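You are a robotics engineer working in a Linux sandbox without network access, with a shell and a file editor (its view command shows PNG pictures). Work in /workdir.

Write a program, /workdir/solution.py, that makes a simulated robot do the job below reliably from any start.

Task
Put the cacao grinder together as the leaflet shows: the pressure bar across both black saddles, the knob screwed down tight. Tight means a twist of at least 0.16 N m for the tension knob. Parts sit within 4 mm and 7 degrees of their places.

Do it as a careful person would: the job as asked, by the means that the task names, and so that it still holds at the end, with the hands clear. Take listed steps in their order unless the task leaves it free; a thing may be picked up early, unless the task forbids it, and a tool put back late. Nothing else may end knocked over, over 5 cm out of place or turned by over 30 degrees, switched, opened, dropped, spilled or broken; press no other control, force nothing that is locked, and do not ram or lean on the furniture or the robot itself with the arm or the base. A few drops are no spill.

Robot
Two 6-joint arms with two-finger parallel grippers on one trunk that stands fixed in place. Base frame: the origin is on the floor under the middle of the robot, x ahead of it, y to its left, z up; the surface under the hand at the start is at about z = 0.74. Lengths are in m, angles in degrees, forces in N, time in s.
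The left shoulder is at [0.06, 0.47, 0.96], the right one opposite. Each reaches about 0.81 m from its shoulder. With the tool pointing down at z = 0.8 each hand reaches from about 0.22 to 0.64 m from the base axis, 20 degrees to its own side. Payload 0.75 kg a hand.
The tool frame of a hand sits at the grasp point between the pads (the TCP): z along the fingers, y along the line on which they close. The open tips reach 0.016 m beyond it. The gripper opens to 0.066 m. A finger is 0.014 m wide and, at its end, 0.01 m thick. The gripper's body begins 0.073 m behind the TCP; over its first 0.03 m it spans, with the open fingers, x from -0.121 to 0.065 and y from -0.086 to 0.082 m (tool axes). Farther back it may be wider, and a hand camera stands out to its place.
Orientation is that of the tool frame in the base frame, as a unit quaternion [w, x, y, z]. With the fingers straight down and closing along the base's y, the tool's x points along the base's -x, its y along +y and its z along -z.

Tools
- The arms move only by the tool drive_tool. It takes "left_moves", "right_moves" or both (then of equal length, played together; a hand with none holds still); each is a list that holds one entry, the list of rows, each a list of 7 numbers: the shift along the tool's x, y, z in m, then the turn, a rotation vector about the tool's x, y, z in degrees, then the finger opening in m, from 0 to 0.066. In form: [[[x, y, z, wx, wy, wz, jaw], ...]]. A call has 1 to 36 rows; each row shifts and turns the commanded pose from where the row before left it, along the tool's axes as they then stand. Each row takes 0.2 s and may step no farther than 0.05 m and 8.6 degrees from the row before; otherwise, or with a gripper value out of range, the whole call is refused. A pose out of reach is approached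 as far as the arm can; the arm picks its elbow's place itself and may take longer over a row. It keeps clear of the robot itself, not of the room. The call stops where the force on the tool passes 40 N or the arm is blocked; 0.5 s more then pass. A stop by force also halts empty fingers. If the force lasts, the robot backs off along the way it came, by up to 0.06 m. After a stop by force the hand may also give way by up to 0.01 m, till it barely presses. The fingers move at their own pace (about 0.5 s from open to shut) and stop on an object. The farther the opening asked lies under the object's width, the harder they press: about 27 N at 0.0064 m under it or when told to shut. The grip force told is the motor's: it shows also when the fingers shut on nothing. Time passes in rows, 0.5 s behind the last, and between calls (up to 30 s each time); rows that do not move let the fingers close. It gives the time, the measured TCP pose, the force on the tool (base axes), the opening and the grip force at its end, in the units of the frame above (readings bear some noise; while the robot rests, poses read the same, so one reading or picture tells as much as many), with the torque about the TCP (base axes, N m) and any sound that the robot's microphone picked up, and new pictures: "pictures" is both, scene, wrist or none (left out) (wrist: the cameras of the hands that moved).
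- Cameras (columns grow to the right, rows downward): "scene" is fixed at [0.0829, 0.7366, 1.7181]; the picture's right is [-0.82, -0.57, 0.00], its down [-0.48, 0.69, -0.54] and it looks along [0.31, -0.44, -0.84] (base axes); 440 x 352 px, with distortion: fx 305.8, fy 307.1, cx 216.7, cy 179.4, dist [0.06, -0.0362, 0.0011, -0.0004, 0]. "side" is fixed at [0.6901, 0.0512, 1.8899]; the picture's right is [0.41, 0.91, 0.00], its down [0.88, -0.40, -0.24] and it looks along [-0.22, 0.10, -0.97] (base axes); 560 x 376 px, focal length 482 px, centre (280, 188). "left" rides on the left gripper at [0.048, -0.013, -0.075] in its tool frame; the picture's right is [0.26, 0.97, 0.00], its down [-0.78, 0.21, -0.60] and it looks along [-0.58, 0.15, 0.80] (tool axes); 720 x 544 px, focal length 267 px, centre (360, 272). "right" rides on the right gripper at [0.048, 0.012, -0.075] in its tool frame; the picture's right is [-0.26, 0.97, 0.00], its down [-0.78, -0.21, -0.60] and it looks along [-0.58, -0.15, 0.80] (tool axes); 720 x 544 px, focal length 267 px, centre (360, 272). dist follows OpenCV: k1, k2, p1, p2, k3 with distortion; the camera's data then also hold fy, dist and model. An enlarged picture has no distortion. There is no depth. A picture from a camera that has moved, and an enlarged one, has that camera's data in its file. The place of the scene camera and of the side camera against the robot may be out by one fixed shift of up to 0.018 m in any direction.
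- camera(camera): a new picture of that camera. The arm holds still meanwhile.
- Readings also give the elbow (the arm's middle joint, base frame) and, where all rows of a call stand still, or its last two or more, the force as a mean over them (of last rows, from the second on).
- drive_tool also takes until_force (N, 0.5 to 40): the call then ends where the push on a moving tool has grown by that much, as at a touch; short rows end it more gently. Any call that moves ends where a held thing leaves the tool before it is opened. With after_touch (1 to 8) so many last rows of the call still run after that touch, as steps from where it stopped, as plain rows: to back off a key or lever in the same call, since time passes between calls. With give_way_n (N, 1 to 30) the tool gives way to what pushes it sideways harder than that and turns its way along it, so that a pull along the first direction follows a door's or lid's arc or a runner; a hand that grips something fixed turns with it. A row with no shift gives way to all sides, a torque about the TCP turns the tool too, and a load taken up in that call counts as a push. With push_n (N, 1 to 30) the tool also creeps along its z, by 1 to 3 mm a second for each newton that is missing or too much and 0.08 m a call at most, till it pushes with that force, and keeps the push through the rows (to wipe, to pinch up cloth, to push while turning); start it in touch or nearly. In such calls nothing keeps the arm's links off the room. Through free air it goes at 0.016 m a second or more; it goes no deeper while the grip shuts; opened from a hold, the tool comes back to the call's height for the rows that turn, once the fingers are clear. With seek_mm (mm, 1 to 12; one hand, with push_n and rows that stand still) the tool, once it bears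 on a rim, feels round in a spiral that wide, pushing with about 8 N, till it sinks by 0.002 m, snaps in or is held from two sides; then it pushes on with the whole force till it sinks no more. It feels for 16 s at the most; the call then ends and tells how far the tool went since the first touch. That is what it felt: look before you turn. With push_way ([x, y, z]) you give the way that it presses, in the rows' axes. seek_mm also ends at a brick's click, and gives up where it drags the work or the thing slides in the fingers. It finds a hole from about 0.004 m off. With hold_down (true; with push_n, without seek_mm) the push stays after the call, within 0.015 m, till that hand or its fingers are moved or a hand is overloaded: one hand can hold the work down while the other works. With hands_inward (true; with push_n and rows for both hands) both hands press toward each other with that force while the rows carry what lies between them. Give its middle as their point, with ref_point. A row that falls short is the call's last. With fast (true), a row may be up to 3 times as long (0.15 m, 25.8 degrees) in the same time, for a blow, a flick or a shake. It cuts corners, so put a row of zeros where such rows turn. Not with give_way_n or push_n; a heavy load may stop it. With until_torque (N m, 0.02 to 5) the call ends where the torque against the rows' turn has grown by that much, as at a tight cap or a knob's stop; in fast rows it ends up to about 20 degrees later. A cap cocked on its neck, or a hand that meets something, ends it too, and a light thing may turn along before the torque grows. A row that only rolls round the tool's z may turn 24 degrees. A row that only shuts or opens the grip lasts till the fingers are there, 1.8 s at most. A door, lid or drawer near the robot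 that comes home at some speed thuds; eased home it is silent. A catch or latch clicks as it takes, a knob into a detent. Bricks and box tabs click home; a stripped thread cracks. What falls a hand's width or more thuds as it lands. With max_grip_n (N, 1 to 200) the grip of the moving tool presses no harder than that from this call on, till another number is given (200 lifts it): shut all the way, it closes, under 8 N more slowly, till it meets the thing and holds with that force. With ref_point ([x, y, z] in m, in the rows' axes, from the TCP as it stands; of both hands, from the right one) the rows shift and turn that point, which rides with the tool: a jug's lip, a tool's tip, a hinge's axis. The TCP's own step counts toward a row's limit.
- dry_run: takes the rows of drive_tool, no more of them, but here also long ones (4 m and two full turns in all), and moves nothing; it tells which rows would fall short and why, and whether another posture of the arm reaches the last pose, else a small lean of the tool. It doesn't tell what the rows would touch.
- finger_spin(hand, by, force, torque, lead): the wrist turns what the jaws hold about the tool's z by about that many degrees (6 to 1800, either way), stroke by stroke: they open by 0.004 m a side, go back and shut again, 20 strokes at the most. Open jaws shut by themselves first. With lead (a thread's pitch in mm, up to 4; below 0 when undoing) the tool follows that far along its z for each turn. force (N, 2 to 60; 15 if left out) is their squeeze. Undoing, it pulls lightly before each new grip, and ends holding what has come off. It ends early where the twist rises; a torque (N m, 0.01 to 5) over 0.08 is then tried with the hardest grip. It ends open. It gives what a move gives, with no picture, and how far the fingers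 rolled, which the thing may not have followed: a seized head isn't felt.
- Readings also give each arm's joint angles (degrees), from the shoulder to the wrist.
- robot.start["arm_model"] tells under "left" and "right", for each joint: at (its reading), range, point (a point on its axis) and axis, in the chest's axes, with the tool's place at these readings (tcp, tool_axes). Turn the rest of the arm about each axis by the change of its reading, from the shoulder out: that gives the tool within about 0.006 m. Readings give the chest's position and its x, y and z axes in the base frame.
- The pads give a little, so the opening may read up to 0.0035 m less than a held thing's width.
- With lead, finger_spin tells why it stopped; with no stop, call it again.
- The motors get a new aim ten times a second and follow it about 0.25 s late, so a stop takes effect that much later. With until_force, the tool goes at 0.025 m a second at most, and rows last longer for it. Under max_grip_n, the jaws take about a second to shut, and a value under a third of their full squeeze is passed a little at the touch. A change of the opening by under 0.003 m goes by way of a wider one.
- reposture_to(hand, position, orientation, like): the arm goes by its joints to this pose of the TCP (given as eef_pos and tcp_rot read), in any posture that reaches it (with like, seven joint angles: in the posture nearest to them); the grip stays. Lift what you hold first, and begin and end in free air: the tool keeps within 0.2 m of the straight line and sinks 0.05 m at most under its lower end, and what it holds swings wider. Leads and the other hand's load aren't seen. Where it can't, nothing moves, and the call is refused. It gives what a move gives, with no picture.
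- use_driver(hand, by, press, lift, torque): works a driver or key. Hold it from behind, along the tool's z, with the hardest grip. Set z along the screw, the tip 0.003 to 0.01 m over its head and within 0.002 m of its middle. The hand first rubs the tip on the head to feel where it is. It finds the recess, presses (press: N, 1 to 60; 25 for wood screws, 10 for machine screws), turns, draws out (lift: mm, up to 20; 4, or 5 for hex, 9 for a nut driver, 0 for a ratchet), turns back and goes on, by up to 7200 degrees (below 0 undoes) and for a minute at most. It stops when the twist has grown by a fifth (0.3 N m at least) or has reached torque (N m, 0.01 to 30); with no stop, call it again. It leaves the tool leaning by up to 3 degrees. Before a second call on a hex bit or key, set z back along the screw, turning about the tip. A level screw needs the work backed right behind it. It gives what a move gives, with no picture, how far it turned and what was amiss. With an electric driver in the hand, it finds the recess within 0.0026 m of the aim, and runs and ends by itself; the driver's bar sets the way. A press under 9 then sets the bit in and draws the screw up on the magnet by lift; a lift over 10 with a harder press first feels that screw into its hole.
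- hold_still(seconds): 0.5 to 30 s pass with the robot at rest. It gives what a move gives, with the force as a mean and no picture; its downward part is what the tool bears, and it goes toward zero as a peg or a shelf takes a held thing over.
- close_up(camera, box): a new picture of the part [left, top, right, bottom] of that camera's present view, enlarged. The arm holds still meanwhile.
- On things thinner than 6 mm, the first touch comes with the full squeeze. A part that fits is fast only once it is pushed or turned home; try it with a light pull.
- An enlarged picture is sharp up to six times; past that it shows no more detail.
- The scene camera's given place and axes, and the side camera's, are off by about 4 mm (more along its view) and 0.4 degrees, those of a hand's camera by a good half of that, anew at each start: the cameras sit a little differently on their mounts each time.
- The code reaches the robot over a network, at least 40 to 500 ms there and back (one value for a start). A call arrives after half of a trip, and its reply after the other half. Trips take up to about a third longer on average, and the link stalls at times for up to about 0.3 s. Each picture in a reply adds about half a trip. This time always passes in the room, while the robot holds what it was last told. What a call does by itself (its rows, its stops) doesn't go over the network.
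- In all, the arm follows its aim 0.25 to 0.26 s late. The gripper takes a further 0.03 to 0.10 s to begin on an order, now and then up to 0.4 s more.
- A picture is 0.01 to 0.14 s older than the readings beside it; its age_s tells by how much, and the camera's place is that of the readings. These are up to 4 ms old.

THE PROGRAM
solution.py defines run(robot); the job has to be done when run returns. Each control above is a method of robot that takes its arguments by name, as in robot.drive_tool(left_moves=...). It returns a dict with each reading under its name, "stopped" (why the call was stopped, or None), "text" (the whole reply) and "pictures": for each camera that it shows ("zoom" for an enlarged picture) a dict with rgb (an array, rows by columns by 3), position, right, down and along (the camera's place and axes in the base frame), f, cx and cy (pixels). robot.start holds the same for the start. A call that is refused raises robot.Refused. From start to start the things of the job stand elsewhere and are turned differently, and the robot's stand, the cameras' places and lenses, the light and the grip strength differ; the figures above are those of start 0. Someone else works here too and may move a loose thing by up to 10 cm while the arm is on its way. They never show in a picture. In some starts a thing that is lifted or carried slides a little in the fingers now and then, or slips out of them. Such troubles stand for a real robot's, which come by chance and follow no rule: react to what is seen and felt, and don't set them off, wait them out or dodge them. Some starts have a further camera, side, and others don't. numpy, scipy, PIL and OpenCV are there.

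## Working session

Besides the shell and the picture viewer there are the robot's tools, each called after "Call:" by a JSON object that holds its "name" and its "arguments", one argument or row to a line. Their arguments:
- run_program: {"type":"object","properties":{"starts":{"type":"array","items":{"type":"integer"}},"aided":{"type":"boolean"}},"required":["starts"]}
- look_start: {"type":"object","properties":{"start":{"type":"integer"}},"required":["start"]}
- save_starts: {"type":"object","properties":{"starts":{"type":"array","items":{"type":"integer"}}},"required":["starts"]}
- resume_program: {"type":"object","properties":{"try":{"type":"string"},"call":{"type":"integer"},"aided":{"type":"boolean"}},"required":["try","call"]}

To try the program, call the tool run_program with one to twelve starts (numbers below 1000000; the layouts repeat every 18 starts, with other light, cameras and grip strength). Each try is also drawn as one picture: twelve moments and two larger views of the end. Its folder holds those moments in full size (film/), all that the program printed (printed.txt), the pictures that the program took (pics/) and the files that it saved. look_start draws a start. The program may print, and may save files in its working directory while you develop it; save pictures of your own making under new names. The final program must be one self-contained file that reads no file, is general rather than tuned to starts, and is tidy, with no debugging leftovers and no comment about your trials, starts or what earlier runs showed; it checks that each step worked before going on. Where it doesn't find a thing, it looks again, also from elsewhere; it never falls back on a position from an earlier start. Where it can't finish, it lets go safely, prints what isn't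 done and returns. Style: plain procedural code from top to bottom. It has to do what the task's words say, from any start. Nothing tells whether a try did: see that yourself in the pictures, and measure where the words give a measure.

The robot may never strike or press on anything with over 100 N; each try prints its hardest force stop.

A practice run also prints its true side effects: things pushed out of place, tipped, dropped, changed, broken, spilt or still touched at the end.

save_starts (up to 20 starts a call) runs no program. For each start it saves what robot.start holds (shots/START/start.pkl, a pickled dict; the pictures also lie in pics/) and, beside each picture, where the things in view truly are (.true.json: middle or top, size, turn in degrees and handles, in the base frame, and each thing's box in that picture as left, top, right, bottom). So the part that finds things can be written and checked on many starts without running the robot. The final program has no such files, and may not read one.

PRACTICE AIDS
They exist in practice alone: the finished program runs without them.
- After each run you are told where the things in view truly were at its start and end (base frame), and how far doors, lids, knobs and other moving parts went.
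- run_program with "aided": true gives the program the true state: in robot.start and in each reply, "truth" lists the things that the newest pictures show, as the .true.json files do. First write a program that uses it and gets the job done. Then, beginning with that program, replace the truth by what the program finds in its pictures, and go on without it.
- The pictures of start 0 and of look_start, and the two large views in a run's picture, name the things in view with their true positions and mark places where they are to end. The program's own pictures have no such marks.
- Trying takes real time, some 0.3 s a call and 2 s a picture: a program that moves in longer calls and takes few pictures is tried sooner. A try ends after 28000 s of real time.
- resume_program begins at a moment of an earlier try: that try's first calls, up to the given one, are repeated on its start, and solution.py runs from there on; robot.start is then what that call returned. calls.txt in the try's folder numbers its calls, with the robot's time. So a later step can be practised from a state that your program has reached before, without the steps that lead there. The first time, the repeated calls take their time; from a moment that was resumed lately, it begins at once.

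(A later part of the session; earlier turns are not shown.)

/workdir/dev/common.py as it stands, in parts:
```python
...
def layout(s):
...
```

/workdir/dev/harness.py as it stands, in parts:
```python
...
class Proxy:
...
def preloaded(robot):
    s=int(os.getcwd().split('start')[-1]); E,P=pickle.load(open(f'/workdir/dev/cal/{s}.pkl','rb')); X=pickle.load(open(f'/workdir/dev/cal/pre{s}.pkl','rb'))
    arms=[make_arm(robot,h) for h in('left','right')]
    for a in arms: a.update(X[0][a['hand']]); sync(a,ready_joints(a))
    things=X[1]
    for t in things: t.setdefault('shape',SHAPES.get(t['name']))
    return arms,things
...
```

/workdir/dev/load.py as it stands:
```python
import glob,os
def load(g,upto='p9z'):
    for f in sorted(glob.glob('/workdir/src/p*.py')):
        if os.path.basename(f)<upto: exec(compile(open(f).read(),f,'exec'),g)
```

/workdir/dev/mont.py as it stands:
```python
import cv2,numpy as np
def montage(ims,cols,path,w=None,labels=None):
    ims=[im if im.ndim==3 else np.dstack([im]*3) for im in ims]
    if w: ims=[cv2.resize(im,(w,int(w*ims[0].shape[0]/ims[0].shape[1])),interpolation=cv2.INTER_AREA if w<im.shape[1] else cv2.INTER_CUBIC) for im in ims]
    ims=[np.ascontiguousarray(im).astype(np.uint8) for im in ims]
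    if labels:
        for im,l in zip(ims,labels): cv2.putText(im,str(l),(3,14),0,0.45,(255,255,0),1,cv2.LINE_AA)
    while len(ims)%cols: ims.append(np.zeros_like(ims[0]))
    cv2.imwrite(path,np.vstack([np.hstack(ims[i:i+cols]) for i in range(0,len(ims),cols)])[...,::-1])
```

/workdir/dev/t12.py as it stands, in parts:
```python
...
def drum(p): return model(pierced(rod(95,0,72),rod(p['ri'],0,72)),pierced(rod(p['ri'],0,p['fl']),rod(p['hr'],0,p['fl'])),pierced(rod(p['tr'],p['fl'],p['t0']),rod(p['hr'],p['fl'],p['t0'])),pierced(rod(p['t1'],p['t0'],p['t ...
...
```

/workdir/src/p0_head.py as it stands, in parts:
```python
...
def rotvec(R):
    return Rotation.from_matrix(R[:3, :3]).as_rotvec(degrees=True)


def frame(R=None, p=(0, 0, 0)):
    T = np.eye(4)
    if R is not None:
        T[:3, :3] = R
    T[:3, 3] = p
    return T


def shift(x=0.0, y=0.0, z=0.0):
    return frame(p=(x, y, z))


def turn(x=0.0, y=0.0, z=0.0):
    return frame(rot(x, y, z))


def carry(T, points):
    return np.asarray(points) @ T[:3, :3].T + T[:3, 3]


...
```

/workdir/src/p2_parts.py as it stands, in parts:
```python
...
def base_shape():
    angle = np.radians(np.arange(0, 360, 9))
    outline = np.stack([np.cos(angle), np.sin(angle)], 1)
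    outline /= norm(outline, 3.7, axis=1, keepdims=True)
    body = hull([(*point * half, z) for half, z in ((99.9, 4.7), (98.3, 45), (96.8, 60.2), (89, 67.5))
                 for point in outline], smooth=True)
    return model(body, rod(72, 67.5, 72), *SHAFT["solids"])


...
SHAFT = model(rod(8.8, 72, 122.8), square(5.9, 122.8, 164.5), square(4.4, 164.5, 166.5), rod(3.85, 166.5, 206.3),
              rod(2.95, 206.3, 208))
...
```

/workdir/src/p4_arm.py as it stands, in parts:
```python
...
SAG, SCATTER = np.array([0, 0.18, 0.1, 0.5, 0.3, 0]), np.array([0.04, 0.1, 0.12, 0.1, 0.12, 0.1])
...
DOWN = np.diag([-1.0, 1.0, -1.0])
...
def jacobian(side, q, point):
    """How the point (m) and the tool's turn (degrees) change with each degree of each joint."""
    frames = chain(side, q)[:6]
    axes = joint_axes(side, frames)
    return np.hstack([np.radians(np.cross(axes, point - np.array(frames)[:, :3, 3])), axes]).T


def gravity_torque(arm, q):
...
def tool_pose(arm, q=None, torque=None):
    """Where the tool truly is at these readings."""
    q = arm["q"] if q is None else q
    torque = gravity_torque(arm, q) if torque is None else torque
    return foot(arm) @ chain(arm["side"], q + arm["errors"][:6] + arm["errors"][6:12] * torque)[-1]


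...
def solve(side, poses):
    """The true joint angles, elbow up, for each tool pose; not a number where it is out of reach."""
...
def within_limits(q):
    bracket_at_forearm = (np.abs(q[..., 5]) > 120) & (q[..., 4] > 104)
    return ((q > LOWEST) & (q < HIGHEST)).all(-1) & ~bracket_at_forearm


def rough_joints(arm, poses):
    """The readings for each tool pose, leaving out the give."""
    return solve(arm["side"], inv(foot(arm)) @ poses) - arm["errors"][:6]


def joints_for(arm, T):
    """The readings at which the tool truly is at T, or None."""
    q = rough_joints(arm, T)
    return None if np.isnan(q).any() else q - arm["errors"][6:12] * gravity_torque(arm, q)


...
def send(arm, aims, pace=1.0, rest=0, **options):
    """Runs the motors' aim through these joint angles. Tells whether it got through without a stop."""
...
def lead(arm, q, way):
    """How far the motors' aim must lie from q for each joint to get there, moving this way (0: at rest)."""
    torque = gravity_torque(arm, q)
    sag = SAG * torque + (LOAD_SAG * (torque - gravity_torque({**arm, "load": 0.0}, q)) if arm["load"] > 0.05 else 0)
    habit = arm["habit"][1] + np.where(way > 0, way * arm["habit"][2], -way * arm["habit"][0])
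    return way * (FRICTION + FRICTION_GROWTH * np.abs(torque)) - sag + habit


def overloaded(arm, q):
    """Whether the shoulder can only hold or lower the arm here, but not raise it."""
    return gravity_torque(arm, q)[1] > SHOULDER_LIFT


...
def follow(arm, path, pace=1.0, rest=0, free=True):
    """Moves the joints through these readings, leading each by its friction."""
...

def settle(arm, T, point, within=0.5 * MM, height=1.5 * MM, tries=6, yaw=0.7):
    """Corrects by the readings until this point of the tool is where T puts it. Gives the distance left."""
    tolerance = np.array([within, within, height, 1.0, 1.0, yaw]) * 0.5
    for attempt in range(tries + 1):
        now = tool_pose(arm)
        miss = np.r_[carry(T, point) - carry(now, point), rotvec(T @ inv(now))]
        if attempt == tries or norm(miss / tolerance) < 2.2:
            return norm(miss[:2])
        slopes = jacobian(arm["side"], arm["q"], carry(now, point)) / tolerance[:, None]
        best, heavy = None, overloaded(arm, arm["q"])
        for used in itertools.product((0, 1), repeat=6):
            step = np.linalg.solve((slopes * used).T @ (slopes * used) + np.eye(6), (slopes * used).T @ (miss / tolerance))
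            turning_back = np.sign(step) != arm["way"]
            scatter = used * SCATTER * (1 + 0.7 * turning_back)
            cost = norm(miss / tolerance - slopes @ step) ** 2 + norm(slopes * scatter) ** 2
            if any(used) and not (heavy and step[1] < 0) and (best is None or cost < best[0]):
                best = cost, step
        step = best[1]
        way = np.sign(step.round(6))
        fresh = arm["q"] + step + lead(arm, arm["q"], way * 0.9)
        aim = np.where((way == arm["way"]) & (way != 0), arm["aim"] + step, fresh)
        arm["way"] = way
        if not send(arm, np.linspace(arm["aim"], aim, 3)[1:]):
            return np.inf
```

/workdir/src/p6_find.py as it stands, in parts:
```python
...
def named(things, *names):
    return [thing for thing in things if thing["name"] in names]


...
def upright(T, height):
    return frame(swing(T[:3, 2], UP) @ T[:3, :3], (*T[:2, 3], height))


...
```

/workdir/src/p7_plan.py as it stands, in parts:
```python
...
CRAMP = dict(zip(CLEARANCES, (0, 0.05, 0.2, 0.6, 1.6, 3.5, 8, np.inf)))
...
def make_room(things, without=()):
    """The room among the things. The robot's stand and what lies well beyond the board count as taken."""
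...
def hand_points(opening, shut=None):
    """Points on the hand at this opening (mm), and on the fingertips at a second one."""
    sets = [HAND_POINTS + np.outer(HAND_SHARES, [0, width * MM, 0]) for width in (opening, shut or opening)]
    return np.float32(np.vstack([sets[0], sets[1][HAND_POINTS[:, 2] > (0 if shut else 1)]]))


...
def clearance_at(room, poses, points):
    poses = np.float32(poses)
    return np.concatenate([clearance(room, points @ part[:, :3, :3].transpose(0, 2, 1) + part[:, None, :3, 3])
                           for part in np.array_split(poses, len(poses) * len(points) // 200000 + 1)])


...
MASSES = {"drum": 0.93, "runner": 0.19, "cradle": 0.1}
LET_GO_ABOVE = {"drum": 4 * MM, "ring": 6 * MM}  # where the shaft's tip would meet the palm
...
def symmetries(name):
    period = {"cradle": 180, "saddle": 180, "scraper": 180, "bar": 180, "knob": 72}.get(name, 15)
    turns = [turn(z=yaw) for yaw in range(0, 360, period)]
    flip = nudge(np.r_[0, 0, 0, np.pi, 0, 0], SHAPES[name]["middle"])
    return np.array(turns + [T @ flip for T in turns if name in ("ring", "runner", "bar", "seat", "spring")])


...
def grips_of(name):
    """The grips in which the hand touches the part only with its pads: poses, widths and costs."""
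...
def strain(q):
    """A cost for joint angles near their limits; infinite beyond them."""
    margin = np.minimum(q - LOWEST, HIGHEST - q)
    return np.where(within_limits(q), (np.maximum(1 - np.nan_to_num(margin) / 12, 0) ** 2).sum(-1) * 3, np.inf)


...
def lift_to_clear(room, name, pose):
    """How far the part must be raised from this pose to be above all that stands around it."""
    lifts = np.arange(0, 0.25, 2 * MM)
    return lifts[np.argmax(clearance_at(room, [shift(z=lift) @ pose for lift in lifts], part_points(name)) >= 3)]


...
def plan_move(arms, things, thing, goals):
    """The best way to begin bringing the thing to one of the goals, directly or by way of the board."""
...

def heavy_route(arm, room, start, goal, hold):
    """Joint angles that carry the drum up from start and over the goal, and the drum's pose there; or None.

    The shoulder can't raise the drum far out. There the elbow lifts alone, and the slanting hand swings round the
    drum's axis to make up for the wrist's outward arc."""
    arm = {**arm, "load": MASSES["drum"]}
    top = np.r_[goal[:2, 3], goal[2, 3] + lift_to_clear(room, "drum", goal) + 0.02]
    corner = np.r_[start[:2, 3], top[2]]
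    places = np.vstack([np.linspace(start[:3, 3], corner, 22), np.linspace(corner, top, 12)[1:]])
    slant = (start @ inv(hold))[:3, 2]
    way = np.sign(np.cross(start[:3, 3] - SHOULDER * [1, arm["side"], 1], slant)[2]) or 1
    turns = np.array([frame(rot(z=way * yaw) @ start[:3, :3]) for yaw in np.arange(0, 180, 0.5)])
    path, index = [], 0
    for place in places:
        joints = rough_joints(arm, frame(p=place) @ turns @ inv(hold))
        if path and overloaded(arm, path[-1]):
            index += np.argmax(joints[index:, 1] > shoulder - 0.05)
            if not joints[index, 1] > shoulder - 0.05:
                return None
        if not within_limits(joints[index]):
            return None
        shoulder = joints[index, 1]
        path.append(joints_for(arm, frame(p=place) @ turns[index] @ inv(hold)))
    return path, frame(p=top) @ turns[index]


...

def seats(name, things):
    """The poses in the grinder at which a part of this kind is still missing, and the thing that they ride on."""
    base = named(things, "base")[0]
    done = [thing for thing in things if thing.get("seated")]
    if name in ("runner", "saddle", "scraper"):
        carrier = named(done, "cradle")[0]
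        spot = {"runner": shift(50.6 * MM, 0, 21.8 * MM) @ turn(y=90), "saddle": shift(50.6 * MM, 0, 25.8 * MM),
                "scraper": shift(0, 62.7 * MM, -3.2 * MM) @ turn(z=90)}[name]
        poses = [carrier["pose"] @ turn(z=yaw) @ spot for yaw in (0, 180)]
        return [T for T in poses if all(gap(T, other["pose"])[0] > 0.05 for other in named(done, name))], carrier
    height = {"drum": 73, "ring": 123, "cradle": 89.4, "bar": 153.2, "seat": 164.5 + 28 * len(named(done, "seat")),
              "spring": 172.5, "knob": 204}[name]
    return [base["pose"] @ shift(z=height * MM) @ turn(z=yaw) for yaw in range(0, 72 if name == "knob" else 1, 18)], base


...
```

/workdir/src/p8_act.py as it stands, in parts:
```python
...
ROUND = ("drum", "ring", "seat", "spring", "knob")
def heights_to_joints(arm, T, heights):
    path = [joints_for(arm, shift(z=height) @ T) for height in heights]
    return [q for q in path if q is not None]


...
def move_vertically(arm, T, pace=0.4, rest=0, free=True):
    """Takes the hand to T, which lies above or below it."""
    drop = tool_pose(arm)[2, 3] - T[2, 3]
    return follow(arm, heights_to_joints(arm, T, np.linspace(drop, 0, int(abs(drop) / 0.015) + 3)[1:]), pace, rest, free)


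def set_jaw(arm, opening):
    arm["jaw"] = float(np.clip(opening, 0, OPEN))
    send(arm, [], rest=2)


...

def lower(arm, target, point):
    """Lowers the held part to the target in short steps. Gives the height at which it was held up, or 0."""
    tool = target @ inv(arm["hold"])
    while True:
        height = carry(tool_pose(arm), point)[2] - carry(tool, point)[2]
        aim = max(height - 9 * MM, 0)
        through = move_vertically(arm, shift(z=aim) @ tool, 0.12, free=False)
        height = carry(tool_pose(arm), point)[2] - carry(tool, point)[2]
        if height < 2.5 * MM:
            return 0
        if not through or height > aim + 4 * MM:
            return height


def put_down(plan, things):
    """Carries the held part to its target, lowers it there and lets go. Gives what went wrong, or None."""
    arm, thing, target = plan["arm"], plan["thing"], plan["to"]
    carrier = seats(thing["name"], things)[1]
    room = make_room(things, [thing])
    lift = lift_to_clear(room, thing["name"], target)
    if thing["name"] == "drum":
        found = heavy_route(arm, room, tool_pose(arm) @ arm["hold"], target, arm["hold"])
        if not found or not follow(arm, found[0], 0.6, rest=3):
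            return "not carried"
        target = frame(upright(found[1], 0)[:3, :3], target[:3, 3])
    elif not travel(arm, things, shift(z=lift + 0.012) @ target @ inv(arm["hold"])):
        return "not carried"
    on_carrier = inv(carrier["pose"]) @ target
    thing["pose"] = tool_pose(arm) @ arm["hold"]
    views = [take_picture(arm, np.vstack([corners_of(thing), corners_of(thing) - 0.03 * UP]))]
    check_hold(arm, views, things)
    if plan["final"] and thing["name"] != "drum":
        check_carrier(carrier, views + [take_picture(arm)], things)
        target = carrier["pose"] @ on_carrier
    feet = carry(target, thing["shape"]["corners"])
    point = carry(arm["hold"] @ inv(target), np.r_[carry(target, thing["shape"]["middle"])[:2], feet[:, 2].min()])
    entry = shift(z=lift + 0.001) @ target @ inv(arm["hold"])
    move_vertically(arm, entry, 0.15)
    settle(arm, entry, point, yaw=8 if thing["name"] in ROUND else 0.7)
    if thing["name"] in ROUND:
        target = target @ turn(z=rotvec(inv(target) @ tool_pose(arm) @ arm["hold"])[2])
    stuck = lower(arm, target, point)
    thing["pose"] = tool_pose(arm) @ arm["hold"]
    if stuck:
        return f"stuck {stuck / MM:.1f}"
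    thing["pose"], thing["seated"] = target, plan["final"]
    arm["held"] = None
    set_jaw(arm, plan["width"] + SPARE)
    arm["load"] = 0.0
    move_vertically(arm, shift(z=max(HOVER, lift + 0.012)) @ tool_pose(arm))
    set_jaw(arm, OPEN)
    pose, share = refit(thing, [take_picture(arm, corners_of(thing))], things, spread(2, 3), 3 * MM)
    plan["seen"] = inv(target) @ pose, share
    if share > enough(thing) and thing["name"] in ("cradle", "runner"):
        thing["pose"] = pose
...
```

```bash
cd /workdir; python3 - <<'EOF'
p='src/p7_plan.py'; s=open(p).read()
a=s.index('def heavy_route'); b=s.index('def seats')
s=s[:a]+'''def heavy_path(arm, start, places, hold):
    """Joint angles that take the drum, turned as at start, through the places, and its last pose; or None.

    The shoulder can't raise the drum far out. There the elbow works alone, and the slanting hand swings round the
    drum's axis to make up for the wrist's arc."""
    arm = {**arm, "load": MASSES["drum"]}
    way = np.sign(np.cross(places[0] - SHOULDER * [1, arm["side"], 1], (start @ inv(hold))[:3, 2])[2]) or 1
    turns = np.array([frame(rot(z=way * yaw) @ start[:3, :3]) for yaw in np.arange(0, 180, 0.5)])
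    path, index, shoulder = [], 0, None
    for place in places:
        joints = rough_joints(arm, frame(p=place) @ turns @ inv(hold))
        if path and overloaded(arm, path[-1]):
            index = max(index - 16, 0)
            index += np.argmax(joints[index:, 1] > shoulder - 0.05)
            if not joints[index, 1] > shoulder - 0.05:
                return None
        if not within_limits(joints[index]):
            return None
        shoulder = joints[index, 1]
        path.append(joints_for(arm, frame(p=place) @ turns[index] @ inv(hold)))
    return path, frame(p=places[-1]) @ turns[index]


def drum_places(room, start, goal):
    """The drum's way straight up from start and across, till it hangs above the goal."""
    top = goal[:3, 3] + (lift_to_clear(room, "drum", goal) + 0.012) * UP
    corner = np.r_[start[:2, 3], top[2]]
    return np.vstack([np.linspace(start[:3, 3], corner, 22), np.linspace(corner, top, 14)[1:]])


def plan_drum(arms, things, drum, goal):
    """The grip in which the drum is easiest to carry to the goal."""
    room, best = make_room(things, [drum]), {"cost": np.inf, "thing": drum}
    places = drum_places(room, drum["pose"], goal)
    places = np.vstack([places, np.linspace(places[-1], goal[:3, 3], 14)[1:]])
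    for arm, (grip, width, cost), twin in itertools.product(arms, zip(*grips_of("drum")), symmetries("drum")):
        start = drum["pose"] @ twin
        if 20 < np.degrees(np.arccos(-grip[2, 2])) < 50 and within_limits(rough_joints(arm, start @ grip)):
            path, end = heavy_path(arm, start, places, inv(grip)) or (None, None)
            if path:
                steps = np.abs(np.diff(path, axis=0))
                cost += strain(np.array(path)).max() + 3 * (1 + grip[2, 2]) + steps[:, 3:].sum() / 200 + steps.max() / 10
                cost += CRAMP[clearance_at(room, [start @ grip, end @ grip], hand_points(41)).min()]
                if cost < best["cost"]:
                    best = {"cost": cost, "arm": arm, "thing": drum, "grip": grip, "width": width, "from": start,
                            "final": True, "to": end}
    return best


'''+s[b:]
open(p,'w').write(s)
p='src/p8_act.py'; s=open(p).read()
s=s.replace('''    drop = tool_pose(arm)[2, 3] - T[2, 3]
    return follow(arm, heights_to_joints(arm, T, np.linspace(drop, 0, int(abs(drop) / 0.015) + 3)[1:]), pace, rest, free)
''','''    drop = tool_pose(arm)[2, 3] - T[2, 3]
    heights = np.linspace(drop, 0, int(abs(drop) / 0.015) + 3)
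    path = heights_to_joints(arm, T, heights)
    if arm["load"] == MASSES["drum"]:
        places = (T @ arm["hold"])[:3, 3] + np.outer(heights, UP)
        path = (heavy_path(arm, upright(tool_pose(arm) @ arm["hold"], 0), places, arm["hold"]) or [path])[0]
    return follow(arm, path[1:], pace, rest, free)
''')
a=s.index('def lower'); b=s.index('def put_down')
s=s[:a]+'''def as_turned(arm, target):
    """The target; for a round part, turned about its axis as the part now is."""
    if arm["held"]["name"] in ROUND:
        return target @ turn(z=rotvec(inv(target) @ tool_pose(arm) @ arm["hold"])[2])
    return target


def lower(arm, target, point):
    """Lowers the held part toward the target in short steps. Gives the height above it at which the part ends."""
    floor = carry(target @ inv(arm["hold"]), point)[2]
    height, trail = carry(tool_pose(arm), point)[2] - floor, 0.0
    while True:
        aim = max(height - 9 * MM, 0)
        through = move_vertically(arm, shift(z=aim - trail) @ as_turned(arm, target) @ inv(arm["hold"]), 0.12, free=False)
        height = carry(tool_pose(arm), point)[2] - floor
        if not through or height < 1.2 * MM or height > aim + 4 * MM or aim == 0:
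            return height
        trail = np.clip(trail + 0.5 * (height - aim), -2 * MM, 3 * MM)


'''+s[b:]
s=s.replace('''        found = heavy_route(arm, room, tool_pose(arm) @ arm["hold"], target, arm["hold"])
        if not found or not follow(arm, found[0], 0.6, rest=3):
            return "not carried"
        target = frame(upright(found[1], 0)[:3, :3], target[:3, 3])
''','''        start = tool_pose(arm) @ arm["hold"]
        found = heavy_path(arm, start, drum_places(room, start, target), arm["hold"])
        if not found or not follow(arm, found[0], 0.6, rest=3):
            return "not carried"
''')
s=s.replace('''    entry = shift(z=lift + 0.001) @ target @ inv(arm["hold"])
    move_vertically(arm, entry, 0.15)
    settle(arm, entry, point, yaw=8 if thing["name"] in ROUND else 0.7)
    if thing["name"] in ROUND:
        target = target @ turn(z=rotvec(inv(target) @ tool_pose(arm) @ arm["hold"])[2])
    stuck = lower(arm, target, point)
    thing["pose"] = tool_pose(arm) @ arm["hold"]
    if stuck:
        return f"stuck {stuck / MM:.1f}"
    thing["pose"], thing["seated"] = target, plan["final"]
''','''    move_vertically(arm, shift(z=lift + 0.001) @ as_turned(arm, target) @ inv(arm["hold"]), 0.15)
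    settle(arm, shift(z=lift + 0.001) @ as_turned(arm, target) @ inv(arm["hold"]), point, yaw=8 if thing["name"] in ROUND else 0.7)
    stuck = lower(arm, target, point)
    thing["pose"] = tool_pose(arm) @ arm["hold"]
    if stuck > 4 * MM:
        return f"stuck {stuck / MM:.1f}"
    target = shift(z=-LET_GO_ABOVE.get(thing["name"], 0) * plan["final"]) @ as_turned(arm, target)
    thing["pose"], thing["seated"] = target, plan["final"]
''')
open(p,'w').write(s)
EOF
cd dev; cat > g3.py <<'EOF'
from common import *
def tilt(T): return round(np.degrees(np.arccos(min(1,-T[2,2]))))*(1 if T[2,0]>0 else -1)
for s in map(int,sys.argv[1:]):
    arms,things=layout(s); t0=time.time(); d=named(things,'drum')[0]; g=seats('drum',things)[0]
    p=plan_move(arms,things,d,g); b=named(things,'base')[0]
    if not np.isfinite(p['cost']): print(s,'FAIL'); continue
    P=drum_places(make_room(things,[d]),d['pose'],p['to']); P=np.vstack([P,np.linspace(P[-1],p['to'][:3,3],14)[1:]]); Q=heavy_path(p['arm'],p['from'],P,inv(p['grip']))[0]
    print(s,round(time.time()-t0,1),round(p['cost'],1),tilt(p['grip']),*[Q[i].round() for i in(0,21,34,-1)],np.abs(np.diff(Q,axis=0)).max().round())
EOF
(timeout 500 python3 g3.py $(seq 0 8) > /tmp/a.txt &  timeout 500 python3 g3.py $(seq 9 17) > /tmp/b.txt; wait); cat /tmp/a.txt /tmp/b.txt
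```

```text
0 3.6 2.9 45 [-25.  35. 105.  77.  35.  69.] [-28.  37.  54.  45.  97.  89.] [  1.  38.  51.  43. 107.  79.] [ 0. 39. 78. 45. 80. 67.] 7.0
1 3.6 2.9 45 [-15.  33. 108.  72.  43.  54.] [-16.  35.  56.  41. 106.  71.] [18. 37. 52. 42. 91. 89.] [19. 38. 79. 49. 63. 76.] 7.0
2 3.6 2.6 45 [-15.  40.  94.  65.  51.  63.] [-15.  42.  43.  48. 106.  81.] [ 12.  44.  41.  48. 107.  81.] [11. 45. 66. 47. 85. 66.] 4.0
3 3.9 2.6 45 [ 29.  29. 118. -77.  46. -50.] [ 29.   3. 104. -49.  65. -94.] [ 54.  31.  63. -46.  93. -87.] [ 54.  40.  77. -48.  77. -70.] 5.0
4 3.6 2.5 45 [-15.  39.  96.  58.  44.  64.] [-16.  41.  46.  38. 101.  81.] [ 15.  42.  43.  37. 107.  77.] [14. 44. 69. 36. 83. 62.] 4.0
5 3.9 2.8 45 [ 20.  33. 109. -75.  45. -55.] [ 21.  35.  56. -44. 107. -72.] [ 46.  36.  54. -46.  97. -84.] [ 46.  41.  74. -49.  76. -69.] 7.0
6 4.2 3.1 45 [  6.  28. 120. -96.  31. -53.] [   6.    2.  106.  -45.   47. -115.] [ 39.  16.  86. -47.  73. -94.] [ 39.  28.  99. -56.  58. -73.] 4.0
7 3.2 2.7 45 [-22.  39.  96.  72.  37.  68.] [-24.  41.  45.  48.  96.  86.] [  8.  44.  40.  46.  80. 107.] [ 9. 46. 64. 52. 57. 91.] 5.0
8 3.0 3.5 45 [ -6.  35. 104. -86.  29. -63.] [ -1.  37.  53. -48.  94. -85.] [ 36.  38.  51. -45. 110. -68.] [ 37.  39.  78. -47.  82. -57.] 9.0
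9 4.2 2.5 45 [ -6.  37. 100.  65.  43.  62.] [ -7.  38.  50.  42. 101.  80.] [17. 40. 47. 43. 95. 87.] [17. 41. 73. 46. 70. 73.] 5.0
10 3.9 2.7 45 [ -9.  36. 103.  69.  44.  62.] [ -9.  38.  52.  44. 104.  78.] [23. 40. 48. 45. 85. 99.] [24. 41. 74. 51. 60. 85.] 5.0
11 3.7 3.3 45 [  18.   26.  124. -102.   29.  -43.] [  18.   -2.  110.  -40.   44. -114.] [ 57.  33.  59. -42.  83. -95.] [ 57.  41.  73. -47.  67. -78.] 8.0
12 2.9 3.7 45 [-16.  35. 104.  88.  23.  67.] [-24.  37.  53.  44.  91.  91.] [  4.  38.  51.  41. 110.  73.] [ 3. 39. 78. 43. 82. 62.] 12.0
13 4.3 2.6 45 [ 16.  23. 131. -90.  40. -35.] [ 16.  -8. 117. -46.  58. -94.] [ 45.  16.  86. -44.  83. -79.] [ 45.  28.  98. -50.  67. -61.] 4.0
14 3.2 2.6 45 [  0.  41.  94. -69.  37. -74.] [  4.  42.  44. -43.  96. -94.] [ 37.  45.  39. -43. 103. -90.] [ 37.  47.  63. -44.  81. -74.] 6.0
15 4.5 2.8 45 [-18.  32. 111.  71.  40.  56.] [-18.  33.  59.  40. 103.  73.] [14. 35. 57. 42. 93. 84.] [14. 36. 84. 48. 64. 72.] 7.0
16 3.1 2.5 45 [  9.  40.  95. -71.  43. -74.] [ 11.  42.  44. -49. 101. -92.] [ 39.  44.  40. -49. 101. -94.] [ 39.  46.  65. -50.  79. -79.] 5.0
17 3.7 2.5 45 [-8. 39. 96. 61. 52. 64.] [ -7.  41.  45.  43. 108.  80.] [ 19.  44.  41.  45. 100.  92.] [19. 45. 66. 47. 77. 76.] 4.0
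```

```bash
cd /workdir; python3 - <<'EOF'
p='src/p7_plan.py'; s=open(p).read()
s=s.replace('''                cost += CRAMP[clearance_at(room, [start @ grip, end @ grip], hand_points(41)).min()]
                if cost < best["cost"]:
''','''                if cost < best["cost"]:
                    cost += CRAMP[clearance_at(room, [tool_pose(arm, q) for q in path], hand_points(41)).min()]
                if cost < best["cost"]:
''')
open(p,'w').write(s)
EOF
cat > dev/show.sh <<'EOF'
#!/bin/bash
# usage: show.sh RUN [from-pattern] ; prints log without the descent rows
for d in $(ls -d /workdir/runs/$1*); do echo == $d; sed -n "/${2:-.}/,\$p" $d/log.txt | grep -v "${3:-   vert}" | cut -c1-170; done
EOF
chmod +x dev/show.sh
```

```text
(no output)
```

Call:
{"name": "run_program", "arguments": {
  "starts": [12,13],
  "aided": true
}}

```text
start 12: the program ran to its end; ended at 194 s after 94 calls; force stops 0; side effects: mill cradle is still touched; picture: runs/018_start12/film.png
truly, at the start (base frame, m): grinder base middle [0.511, 0.306, 0.858], turned -91.0 degrees; grinder drum middle [0.598, 0.547, 0.79], turned 2.0 degrees; thrust ring middle [0.36, 0.3, 0.758], turned 151.0 degrees; runner cradle middle [0.543, 0.107, 0.783], turned 94.0 degrees; stone runner middle [0.324, 0.471, 0.78], turned -136.0 degrees; runner saddle middle [0.344, 0.192, 0.773], turned 40.0 degrees; drum scraper middle [0.3, 0.047, 0.759], turned 176.0 degrees; spring seat middle [0.393, 0.492, 0.758], turned 139.0 degrees; stone runner middle [0.401, 0.696, 0.78], turned -154.0 degrees; runner saddle middle [0.411, 0.033, 0.773], turned -91.0 degrees; drum scraper middle [0.566, -0.163, 0.745], turned -37.0 degrees; spring seat middle [0.395, 0.116, 0.758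], turned 1.0 degrees; pressure bar middle [0.351, 0.039, 0.759], turned -91.0 degrees; pressure spring middle [0.322, 0.715, 0.764], turned 88.0 degrees; tension knob middle [0.419, -0.067, 0.766], turned -27.0 degrees; scraper holder middle [0.549, -0.055, 0.774], turned -91.0 degrees
truly, at the end (base frame, m): grinder base middle [0.512, 0.306, 0.858], turned -91.0 degrees; grinder drum middle [0.512, 0.306, 0.864], turned -104.0 degrees; thrust ring middle [0.512, 0.305, 0.882], turned -150.0 degrees; runner cradle middle [0.513, 0.305, 0.902], turned 89.0 degrees; stone runner middle [0.324, 0.471, 0.78], turned -136.0 degrees; runner saddle middle [0.344, 0.192, 0.773], turned 40.0 degrees; drum scraper middle [0.3, 0.047, 0.759], turned 176.0 degrees; spring seat middle [0.393, 0.492, 0.758], turned 139.0 degrees; stone runner middle [0.401, 0.696, 0.78], turned -154.0 degrees; runner saddle middle [0.411, 0.033, 0.773], turned -91.0 degrees; drum scraper middle [0.566, -0.163, 0.745], turned -37.0 degrees; spring seat middle [0.395, 0.116, 0.758], turned 1.0 degrees; pressure bar middle [0.351, 0.039, 0.759], turned -91.0 degrees; pressure spring middle [0.322, 0.715, 0.764], turned 88.0 degrees; tension knob middle [0.419, -0.067, 0.766], turned -27.0 degrees; green cutting board middle [0.472, 0.306, 0.747], turned -91.0 degrees

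start 13: the program ran to its end; ended at 153 s after 103 calls; force stops 0; side effects: none; picture: runs/018_start13/film.png
truly, at the start (base frame, m): grinder base middle [0.467, 0.265, 0.858], turned -90.0 degrees; grinder drum middle [0.451, 0.489, 0.79], turned 175.0 degrees; thrust ring middle [0.315, 0.441, 0.758], turned 176.0 degrees; runner cradle middle [0.479, 0.033, 0.783], turned -177.0 degrees; stone runner middle [0.301, 0.671, 0.78], turned 49.0 degrees; runner saddle middle [0.361, 0.099, 0.773], turned -46.0 degrees; drum scraper middle [0.519, -0.162, 0.757], turned -64.0 degrees; spring seat middle [0.288, 0.167, 0.758], turned 176.0 degrees; stone runner middle [0.393, 0.667, 0.78], turned 39.0 degrees; runner saddle middle [0.395, -0.093, 0.773], turned -6.0 degrees; drum scraper middle [0.569, -0.177, 0.779], turned 150.0 degrees; spring seat middle [0.299, 0.215, 0.758], turned -159.0 degrees; pressure bar middle [0.316, -0.084, 0.759], turned -78.0 degrees; pressure spring middle [0.288, 0.091, 0.764], turned 125.0 degrees; tension knob middle [0.604, 0.192, 0.766], turned -9.0 degrees; green cutting board middle [0.427, 0.265, 0.747], turned -90.0 degrees
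truly, at the end (base frame, m): grinder base middle [0.467, 0.265, 0.858], turned -90.0 degrees; grinder drum middle [0.467, 0.265, 0.864], turned 175.0 degrees; thrust ring middle [0.467, 0.266, 0.882], turned -24.0 degrees; runner cradle middle [0.467, 0.265, 0.874], turned -89.0 degrees; stone runner middle [0.301, 0.671, 0.78], turned 49.0 degrees; runner saddle middle [0.361, 0.099, 0.773], turned -46.0 degrees; drum scraper middle [0.519, -0.162, 0.757], turned -64.0 degrees; spring seat middle [0.288, 0.167, 0.758], turned 176.0 degrees; stone runner middle [0.393, 0.667, 0.78], turned 39.0 degrees; runner saddle middle [0.395, -0.093, 0.773], turned -6.0 degrees; drum scraper middle [0.569, -0.177, 0.779], turned 150.0 degrees; spring seat middle [0.299, 0.215, 0.758], turned -159.0 degrees; pressure bar middle [0.316, -0.084, 0.759], turned -78.0 degrees; pressure spring middle [0.288, 0.091, 0.764], turned 125.0 degrees; tension knob middle [0.604, 0.192, 0.766], turned -9.0 degrees; green cutting board middle [0.427, 0.265, 0.747], turned -90.0 degrees
```

```bash
cd /workdir; dev/show.sh 018 'pick None'
```

```text
== /workdir/runs/018_start12
[13 31] pick None
[16 42]   refit drum [-0.4 -0.4 -0.8] [-0.3  0.6 -0.1] 0.7
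[16 42]   hold change (tool axes) [-0.2  0.2  0.9] [-0.3  0.5 -0.2] True
[18 46]   settle [-0.2 -0.1  2.6] -> [ 0.3 -0.2  0.9] [-0.  -0.2  0.1] 1
[34 72]   jaw 40.5 40.3 0.1
[36 78]   jaw 66.0 66.1 0.1
[37 78]   refit drum [0.3 0.  1.9] [ 0.  -0.3  0. ] 0.82
[37 78] put None ('[ 0.2 -0.4  1.9] [-0.3 -0.2  0. ]', np.float64(0.82))
[37 78] CHECKPOINT 37 {'step': 1}
[37 78] PLAN ring left 1.6 final True tilt 15 15 w 32
[39 90]   travel left True [-1.7  1.1 -1.1] [ 0.4  0.2 -0.2] q [  37.   11.  129.  -23.   35. -112.]
[40 90]   refit ring [ 0.9 -0.   1.2] [-0.8  0.5  0.4] 0.85
[40 90]   refit ring [-0.1 -0.1  0.3] [-0.   0.  13.2] 0.74
[43 96]   settle [-2.   0.3 -1.6] -> [-1.2  0.2 -1.6] [-0.  -0.3  0.3] 2
[46 102]   settle [-1.4  0.1 -0.6] -> [-0.3  0.3 -0.5] [ 0.2 -0.2 -0.2] 2
[47 103]   jaw 0 30.3 21.3
[48 106] pick None
[49 111]   travel left True [-0.4 -1.6  8.8] [-0.4 -0.7 -0. ] q [ 27.  28.  62. -16.  94. -79.]
[50 111]   refit ring [-0.   0.1 -0.6] [0.4 0.  0. ] 0.73
[50 111]   hold change (tool axes) [-0.1 -0.1  0.6] [0.1 0.4 0. ] True
[51 111]   carrier base [0.1 0.1 1.5] [ 0.1 -0.1  0.1] True
[56 122]   settle [-0.  -0.4 -3.3] -> [ 0.4 -0.1 -0.5] [ 0.  -0.1  0.4] 4
[66 138]   jaw 41.0 41.4 0.0
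[68 144]   jaw 66.0 66.2 0.1
[69 144]   refit ring [-0.  -0.5 -0.2] [-2.2 -0.   0.2] 0.91
[69 144] put None ('[-0.4  0.   0.2] [-0.6 -2.1 -0.2]', np.float64(0.91))
[69 144] CHECKPOINT 69 {'step': 2}
[69 144] PLAN cradle left 0.8 final True tilt 15 15 w 46
[70 152]   travel left True [-1.2  0.8 -1.2] [ 0.  0. -0.] q [  41.   52.   47.  -13.   73. -132.]
[71 152]   refit cradle [ 0.1 -0.   0.3] [ 0.1 -0.2 -0. ] 0.73
[71 152]   refit cradle [-0.   0.   0.1] [ 0.1 -0.  -0. ] 0.72
[72 154]   settle [ 0.2 -0.   0.2] -> [ 0.2 -0.   0.2] [-0.  -0.1  0.1] 0
[74 158]   settle [-0.   0.3  1.5] -> [-0.1  0.   0.2] [-0.1 -0.1 -0.1] 1
[75 160]   jaw 0 45.4 21.7
[76 162] pick None
[77 168]   travel left True [-0.1 -1.6 -1.4] [ 0.   0.2 -0.3] q [  23.   16.   83.   -7.   69. -157.]
[78 168]   refit cradle [-0.1 -0.1 -0.3] [ 0.2 -0.1  0.2] 0.69
[78 168]   hold change (tool axes) [-0.3  0.1  0.3] [ 0.2  0.1 -0.1] True
[79 168]   carrier base [ 0.3 -0.4 -0. ] [ 0. -0.  0.] True
[86 180]   settle [ 0.3 -0.9  1.7] -> [ 0.2 -1.2  0.2] [0.2 0.1 0. ] 6
[94 194] put stuck 27.8 stuck 27.8
== /workdir/runs/018_start13
[12 23] pick None
[15 32]   refit drum [0.2 0.3 0.1] [ 0.3 -0.4 -0. ] 0.81
[15 32]   hold change (tool axes) [-0.4 -0.1  0.1] [ 0.3 -0.4 -0.1] True
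[17 35]   settle [ 1.  -1.1  2.2] -> [-0.2 -0.1 -0.5] [ 0.  -0.2  0.5] 1
[33 55]   jaw 40.5 40.6 0.0
[35 59]   jaw 66.0 66.1 0.1
[36 59]   refit drum [-0.3 -0.1  1. ] [-0.1  0.3  0.1] 0.7
[36 59] put None ('[-0.3  0.4  1. ] [0.3 0.2 0.1]', np.float64(0.7))
[36 59] CHECKPOINT 36 {'step': 1}
[36 59] PLAN ring left 0.7 final True tilt 0 0 w 32
[37 64]   travel left True [-1.4  0.7 -1.6] [ 0.   0.3 -0. ] q [  5.   4. 139.   2.  40. 147.]
[38 64]   refit ring [ 1.5 -0.3  1.5] [0.3 0.4 1.7] 0.81
[38 64]   refit ring [-0.6  0.2  0.1] [ 0. -0. -7.] 0.57
[41 68]   settle [-3.6  1.5  0.2] -> [-1.  -0.2 -1.2] [-0.2 -0.6 -0.1] 2
[46 74]   settle [-2.2  1.1 -0.7] -> [0.1 0.2 0.1] [-0.1 -0.5  0.1] 4
[47 75]   jaw 0 30.7 33.1
[48 77] pick None
[50 86]   travel left True [ 2.5  2.1 -3.4] [0.1 0.1 0.5] q [ 25.  22.  73.   2.  88. -31.]
[51 86]   refit ring [-0.4  0.3  0.2] [0.5 0.3 0. ] 0.67
[51 86]   hold change (tool axes) [ 0.5 -0.2 -0.2] [-0.   0.6 -0. ] True
[52 86]   carrier base [-0.7 -0.   0.7] [-0.  -0.1  0.2] True
[55 90]   settle [ 1.   1.4 -5.3] -> [0.1 0.3 0.6] [-0.2 -0.3  0. ] 2
[66 104]   jaw 41.0 40.7 0.1
[68 108]   jaw 66.0 65.7 0.0
[69 108]   refit ring [0.2 0.6 0.6] [-0.4  0.  -0.2] 0.87
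[69 108] put None ('[ 0.4  0.5 -0.6] [ 0.2 -0.3  0.2]', np.float64(0.87))
[69 108] CHECKPOINT 69 {'step': 2}
[69 108] PLAN cradle left 0.7 final True tilt -15 -15 w 46
[70 112]   travel left True [0.7 0.6 9.7] [-0.4 -0.5  0.4] q [ 42.  51.  45.  13.  74. -44.]
[71 112]   refit cradle [-0.7  0.2  0.2] [0. 0. 0.] 0.74
[71 112]   refit cradle [ 0.  -0.   0.1] [ 0.   0.1 -0. ] 0.74
[73 114]   settle [ 1.3 -0.5  4.8] -> [ 1.2 -0.4  2.2] [-0.1 -0.1  0.2] 1
[77 119]   settle [0.6 0.1 2.5] -> [-0.5  0.3 -0.1] [-0.3  0.1  0. ] 3
[78 121]   jaw 0 45.4 32.9
[79 123] pick None
[80 129]   travel left True [-0.9  0.6  0.8] [-0.1  0.1 -0.3] q [29. 11. 88. -6. 69. 34.]
[81 129]   refit cradle [ 0.1 -0.   0.4] [ 0. -0. -0.] 0.7
[81 129]   hold change (tool axes) [-0.2 -0.1 -0.3] [-0. -0.  0.] True
[82 129]   carrier base [0.  0.  0.1] [0.  0.  0.3] True
[89 137]   settle [ 0.2  1.1 -0.2] -> [-0.8 -0.3 -0.4] [ 0.1  0.  -0.2] 6
[100 149]   jaw 54.5 53.8 0.1
[102 152]   jaw 66.0 65.9 0.1
[103 152]   refit cradle [ 0.3 -0.3  0.4] [-0.   0.2 -0.1] 0.66
[103 152] put None ('[-0.3 -0.2  0.4] [ 0.2  0.  -0.1]', np.float64(0.66))
[103 152] CHECKPOINT 103 {'step': 3}
```

```bash
cd /workdir; sed -n '/^\[79 /,$p' runs/018_start12/log.txt | cut -c1-150; sed -n '/^\[89 /,/^\[100 /p' runs/018_start13/log.txt | cut -c1-150; ls runs/018_start12/ov runs/018_start12/pics | tr '\n' ' '; python3 - <<'EOF'
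import cv2,glob,numpy as np
f=sorted(glob.glob('runs/018_start12/ov/07[89]*'))
ims=[cv2.resize(cv2.imread(x),(640,480)) for x in f[:3]]+[cv2.resize(cv2.imread(sorted(glob.glob('runs/018_start13/ov/08[12]*'))[1]),(640,480))]
cv2.imwrite('pics/a.png',np.vstack([np.hstack(ims[:2]),np.hstack(ims[2:])]))
EOF
```

```text
[79 168]   carrier base [ 0.3 -0.4 -0. ] [ 0. -0.  0.] True
[80 171]    vert z 986.7 [ 0.3 -1.1  1.7] F [1.4, -0.5, 3.5] w 45.4 lag [-0.2 -0.2 -0.   0.1 -0.5 -0. ]
[86 180]   settle [ 0.3 -0.9  1.7] -> [ 0.2 -1.2  0.2] [0.2 0.1 0. ] 6
[87 182]    vert z 977.9 [ 1.7 -0.6  2.7] F [2.9, -0.6, 3.8] w 45.4 lag [ 0.1 -0.1 -0.1 -0.1 -0.3  0.1]
[88 184]    vert z 970.3 [ 1.8 -1.6  2.9] F [0.2, -0.6, 3.7] w 45.4 lag [-0.  -0.2  0.  -0.2 -0.4  0. ]
[89 186]    vert z 962.0 [ 1.5 -1.6  3.5] F [2.2, -0.9, 3.4] w 45.4 lag [-0.  -0.  -0.1 -0.2 -0.4 -0. ]
[90 188]    vert z 953.7 [ 0.8 -1.2  3.2] F [2.3, 0.0, 2.9] w 45.4 lag [-0.   0.1 -0.3 -0.2 -0.3 -0. ]
[91 189]    vert z 944.9 [ 0.9 -1.4  2.4] F [2.1, 0.6, 4.1] w 45.4 lag [-0.1 -0.  -0.3 -0.2 -0.3 -0.1]
[92 191]    vert z 935.6 [ 1.2 -1.2  2.9] F [1.9, -1.0, 3.2] w 45.4 lag [-0.1  0.  -0.3 -0.1 -0.3 -0.3]
[93 192]    vert z 926.7 [ 1.  -0.9  5.8] F [-0.6, -0.7, 14.3] w 45.4 lag [-0.1  0.2  0.1 -0.  -0.9  0.1]
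[94 194]    vert z 920.5 [ 0.7 -0.5 11.1] F [-4.6, 1.5, 19.5] w 45.4 lag [-0.1  0.9  0.1  0.1 -1.2  0. ]
[94 194] put stuck 27.8 stuck 27.8
[89 137]   settle [ 0.2  1.1 -0.2] -> [-0.8 -0.3 -0.4] [ 0.1  0.  -0.2] 6
[90 138]    vert z 977.4 [1.3 0.7 0.1] F [1.7, 0.0, 3.9] w 45.4 lag [ 0.1 -0.1 -0.3 -0.3 -0.1  0.1]
[91 139]    vert z 968.4 [ 1.2 -0.   0.6] F [2.6, -0.9, 3.5] w 45.4 lag [-0.1 -0.2 -0.1 -0.2 -0.2 -0. ]
[92 140]    vert z 959.7 [ 1.  -0.6  0.9] F [1.2, -2.3, 4.0] w 45.4 lag [-0.1 -0.2  0.1 -0.3 -0.4  0.2]
[93 142]    vert z 951.0 [ 1.6 -0.2  1.2] F [1.9, -0.1, 3.4] w 45.4 lag [-0.1 -0.3  0.2 -0.2 -0.6  0. ]
[94 142]    vert z 942.3 [0.9 0.5 1. ] F [2.3, -0.4, 4.1] w 45.4 lag [-0.  -0.1 -0.1 -0.2 -0.4 -0.1]
[95 144]    vert z 933.3 [ 0.8 -0.2  0.5] F [2.1, -2.0, 3.7] w 45.4 lag [-0.1 -0.3  0.2 -0.3 -0.7  0.1]
[96 145]    vert z 924.1 [ 0.5 -0.5  0.3] F [1.0, -0.4, 4.3] w 45.4 lag [-0.1 -0.3  0.2 -0.5 -0.7  0.2]
[97 146]    vert z 914.9 [ 0.4 -0.3  0.1] F [1.2, -0.5, 3.8] w 45.4 lag [-0.1 -0.3  0.1 -0.4 -0.7  0. ]
[98 147]    vert z 905.7 [-0.1  0.1  0.3] F [1.8, -0.8, 3.5] w 45.4 lag [-0.1 -0.1 -0.1 -0.3 -0.5  0.1]
[99 148]    vert z 903.5 [ 0.4 -0.   1.5] F [-1.3, 1.0, 6.4] w 45.4 lag [-0.1 -0.1  0.1 -0.1 -0.7  0.1]
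[100 149]   jaw 54.5 53.8 0.1
runs/018_start12/ov: 004_1_lying_drum.jpg 016_2_hold_drum.jpg 040_3_lying_ring.jpg 050_4_hold_ring.jpg 051_5_carrier.jpg 051_6_carrier.jpg 071_7_lying_cradle.jpg 078_8_hold_cradle.jpg 079_10_carrier.jpg 079_9_carrier.jpg  runs/018_start12/pics: 000_left.json 000_left.png 000_right.json 000_right.png 000_scene.json 000_scene.png 000_side.json 000_side.png 005_zoom.json 005_zoom.png 020_zoom.json 020_zoom.png 047_zoom.json 047_zoom.png 051_zoom.json 051_zoom.png 064_zoom.json 064_zoom.png 065_zoom.json 065_zoom.png 087_zoom.json 087_zoom.png 090_zoom.json 090_zoom.png 098_zoom.json 098_zoom.png 099_zoom.json 099_zoom.png 
```

View /workdir/pics/a.png

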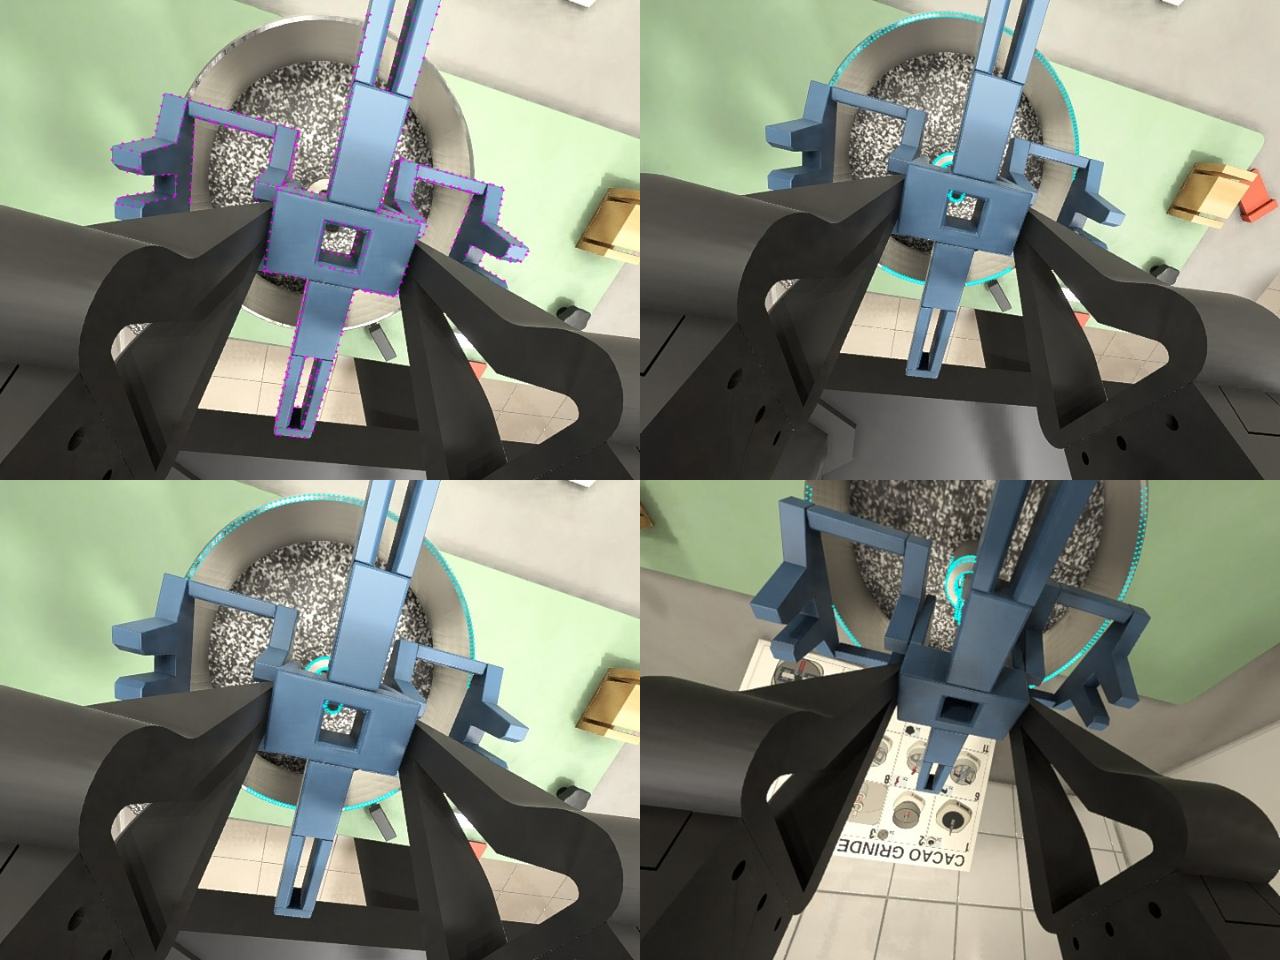

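```bash
cd /workdir; python3 - <<'EOF'
p='src/p4_arm.py'; s=open(p).read()
a=s.index('def settle')
s=s[:a]+'''def offset(arm, T, point):
    """The shift of this point of the tool, and the turn, that would take the tool to T."""
    now = tool_pose(arm)
    return np.r_[carry(T, point) - carry(now, point), rotvec(T @ inv(now))]


def correct(arm, miss, point, tolerance):
    """Makes up for the miss in one go, with the joints that do it most surely; the others stay stuck in their friction."""
    slopes = jacobian(arm["side"], arm["q"], carry(tool_pose(arm), point)) / tolerance[:, None]
    best, heavy = (np.inf, np.zeros(6)), overloaded(arm, arm["q"])
    for used in itertools.product((0, 1), repeat=6):
        step = np.linalg.solve((slopes * used).T @ (slopes * used) + np.eye(6), (slopes * used).T @ (miss / tolerance))
        turning_back = np.sign(step) != arm["way"]
        scatter = used * SCATTER * (1 + 0.7 * turning_back)
        cost = norm(miss / tolerance - slopes @ step) ** 2 + norm(slopes * scatter) ** 2
        if any(used) and not (heavy and step[1] < 0) and cost < best[0]:
            best = cost, step
    step = best[1]
    way = np.sign(step.round(6))
    fresh = arm["q"] + step + lead(arm, arm["q"], way * 0.9)
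    aim = np.where((way == arm["way"]) & (way != 0), arm["aim"] + step, fresh)
    arm["way"] = way
    return send(arm, np.linspace(arm["aim"], aim, 3)[1:])


def settle(arm, T, point, within=0.5 * MM, height=1.5 * MM, tries=6, yaw=0.7):
    """Corrects by the readings until this point of the tool is where T puts it. Gives the distance left."""
    tolerance = np.array([within, within, height, 1.0, 1.0, yaw]) * 0.5
    for _ in range(tries):
        if norm(offset(arm, T, point) / tolerance) < 2.2 or not correct(arm, offset(arm, T, point), point, tolerance):
            break
    return norm(offset(arm, T, point)[:2])
'''
open(p,'w').write(s)
p='src/p7_plan.py'; s=open(p).read()
s=s.replace('''{"drum": 73, "ring": 123, "cradle": 89.4, "bar": 153.2, "seat": 164.5 + 28''','''{"drum": 74, "ring": 124, "cradle": 91.4, "bar": 155.2, "seat": 165.2 + 28''').replace('"spring": 172.5, "knob": 204','"spring": 173.2, "knob": 204')
open(p,'w').write(s)
p='src/p2_parts.py'; s=open(p).read()
s=s.replace("rod(72, 67.5, 72), *SHAFT","rod(72, 67.5, 72), *SHAFT")
open(p,'w').write(s)
EOF
cat > dev/probe_fine.py <<'EOF'
import sys; sys.path.insert(0,'/workdir/dev')
from load import load; load(globals()); exec(open('/workdir/dev/harness.py').read())
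def run(robot):
    robot=Proxy(robot); arms,things=preloaded(robot); a=arms[0]; rng=np.random.default_rng(1); L=[]
    T=frame(rot(z=20)@rot(y=-15)@DOWN,(0.5,0.3,1.06))
    follow(a,[joints_for(a,shift(z=0.03)@T)]); follow(a,[joints_for(a,T)],0.3,rest=3)
    def rec(tag): L.append((tag,a['aim'].copy(),a['q'].copy(),gravity_torque(a,a['q'])))
    base=a['aim'].copy(); rec('start')
    # slow staircase on all joints at once
    for amp,step in ((0.9,0.06),(1.2,0.15)):
        seq=np.r_[np.arange(0,amp,step),np.arange(amp,-amp,-step),np.arange(-amp,0.01,step)]
        for x in seq:
            send(a,[base+x*np.array([.7,1.6,1,1,1,1])]); rec(f'stair{step}')
    for k in range(4): send(a,[],rest=1); rec('rest')
    pickle.dump(L,open('fine.pkl','wb'))
EOF
cp dev/probe_fine.py solution.py
```

```text
(no output)
```

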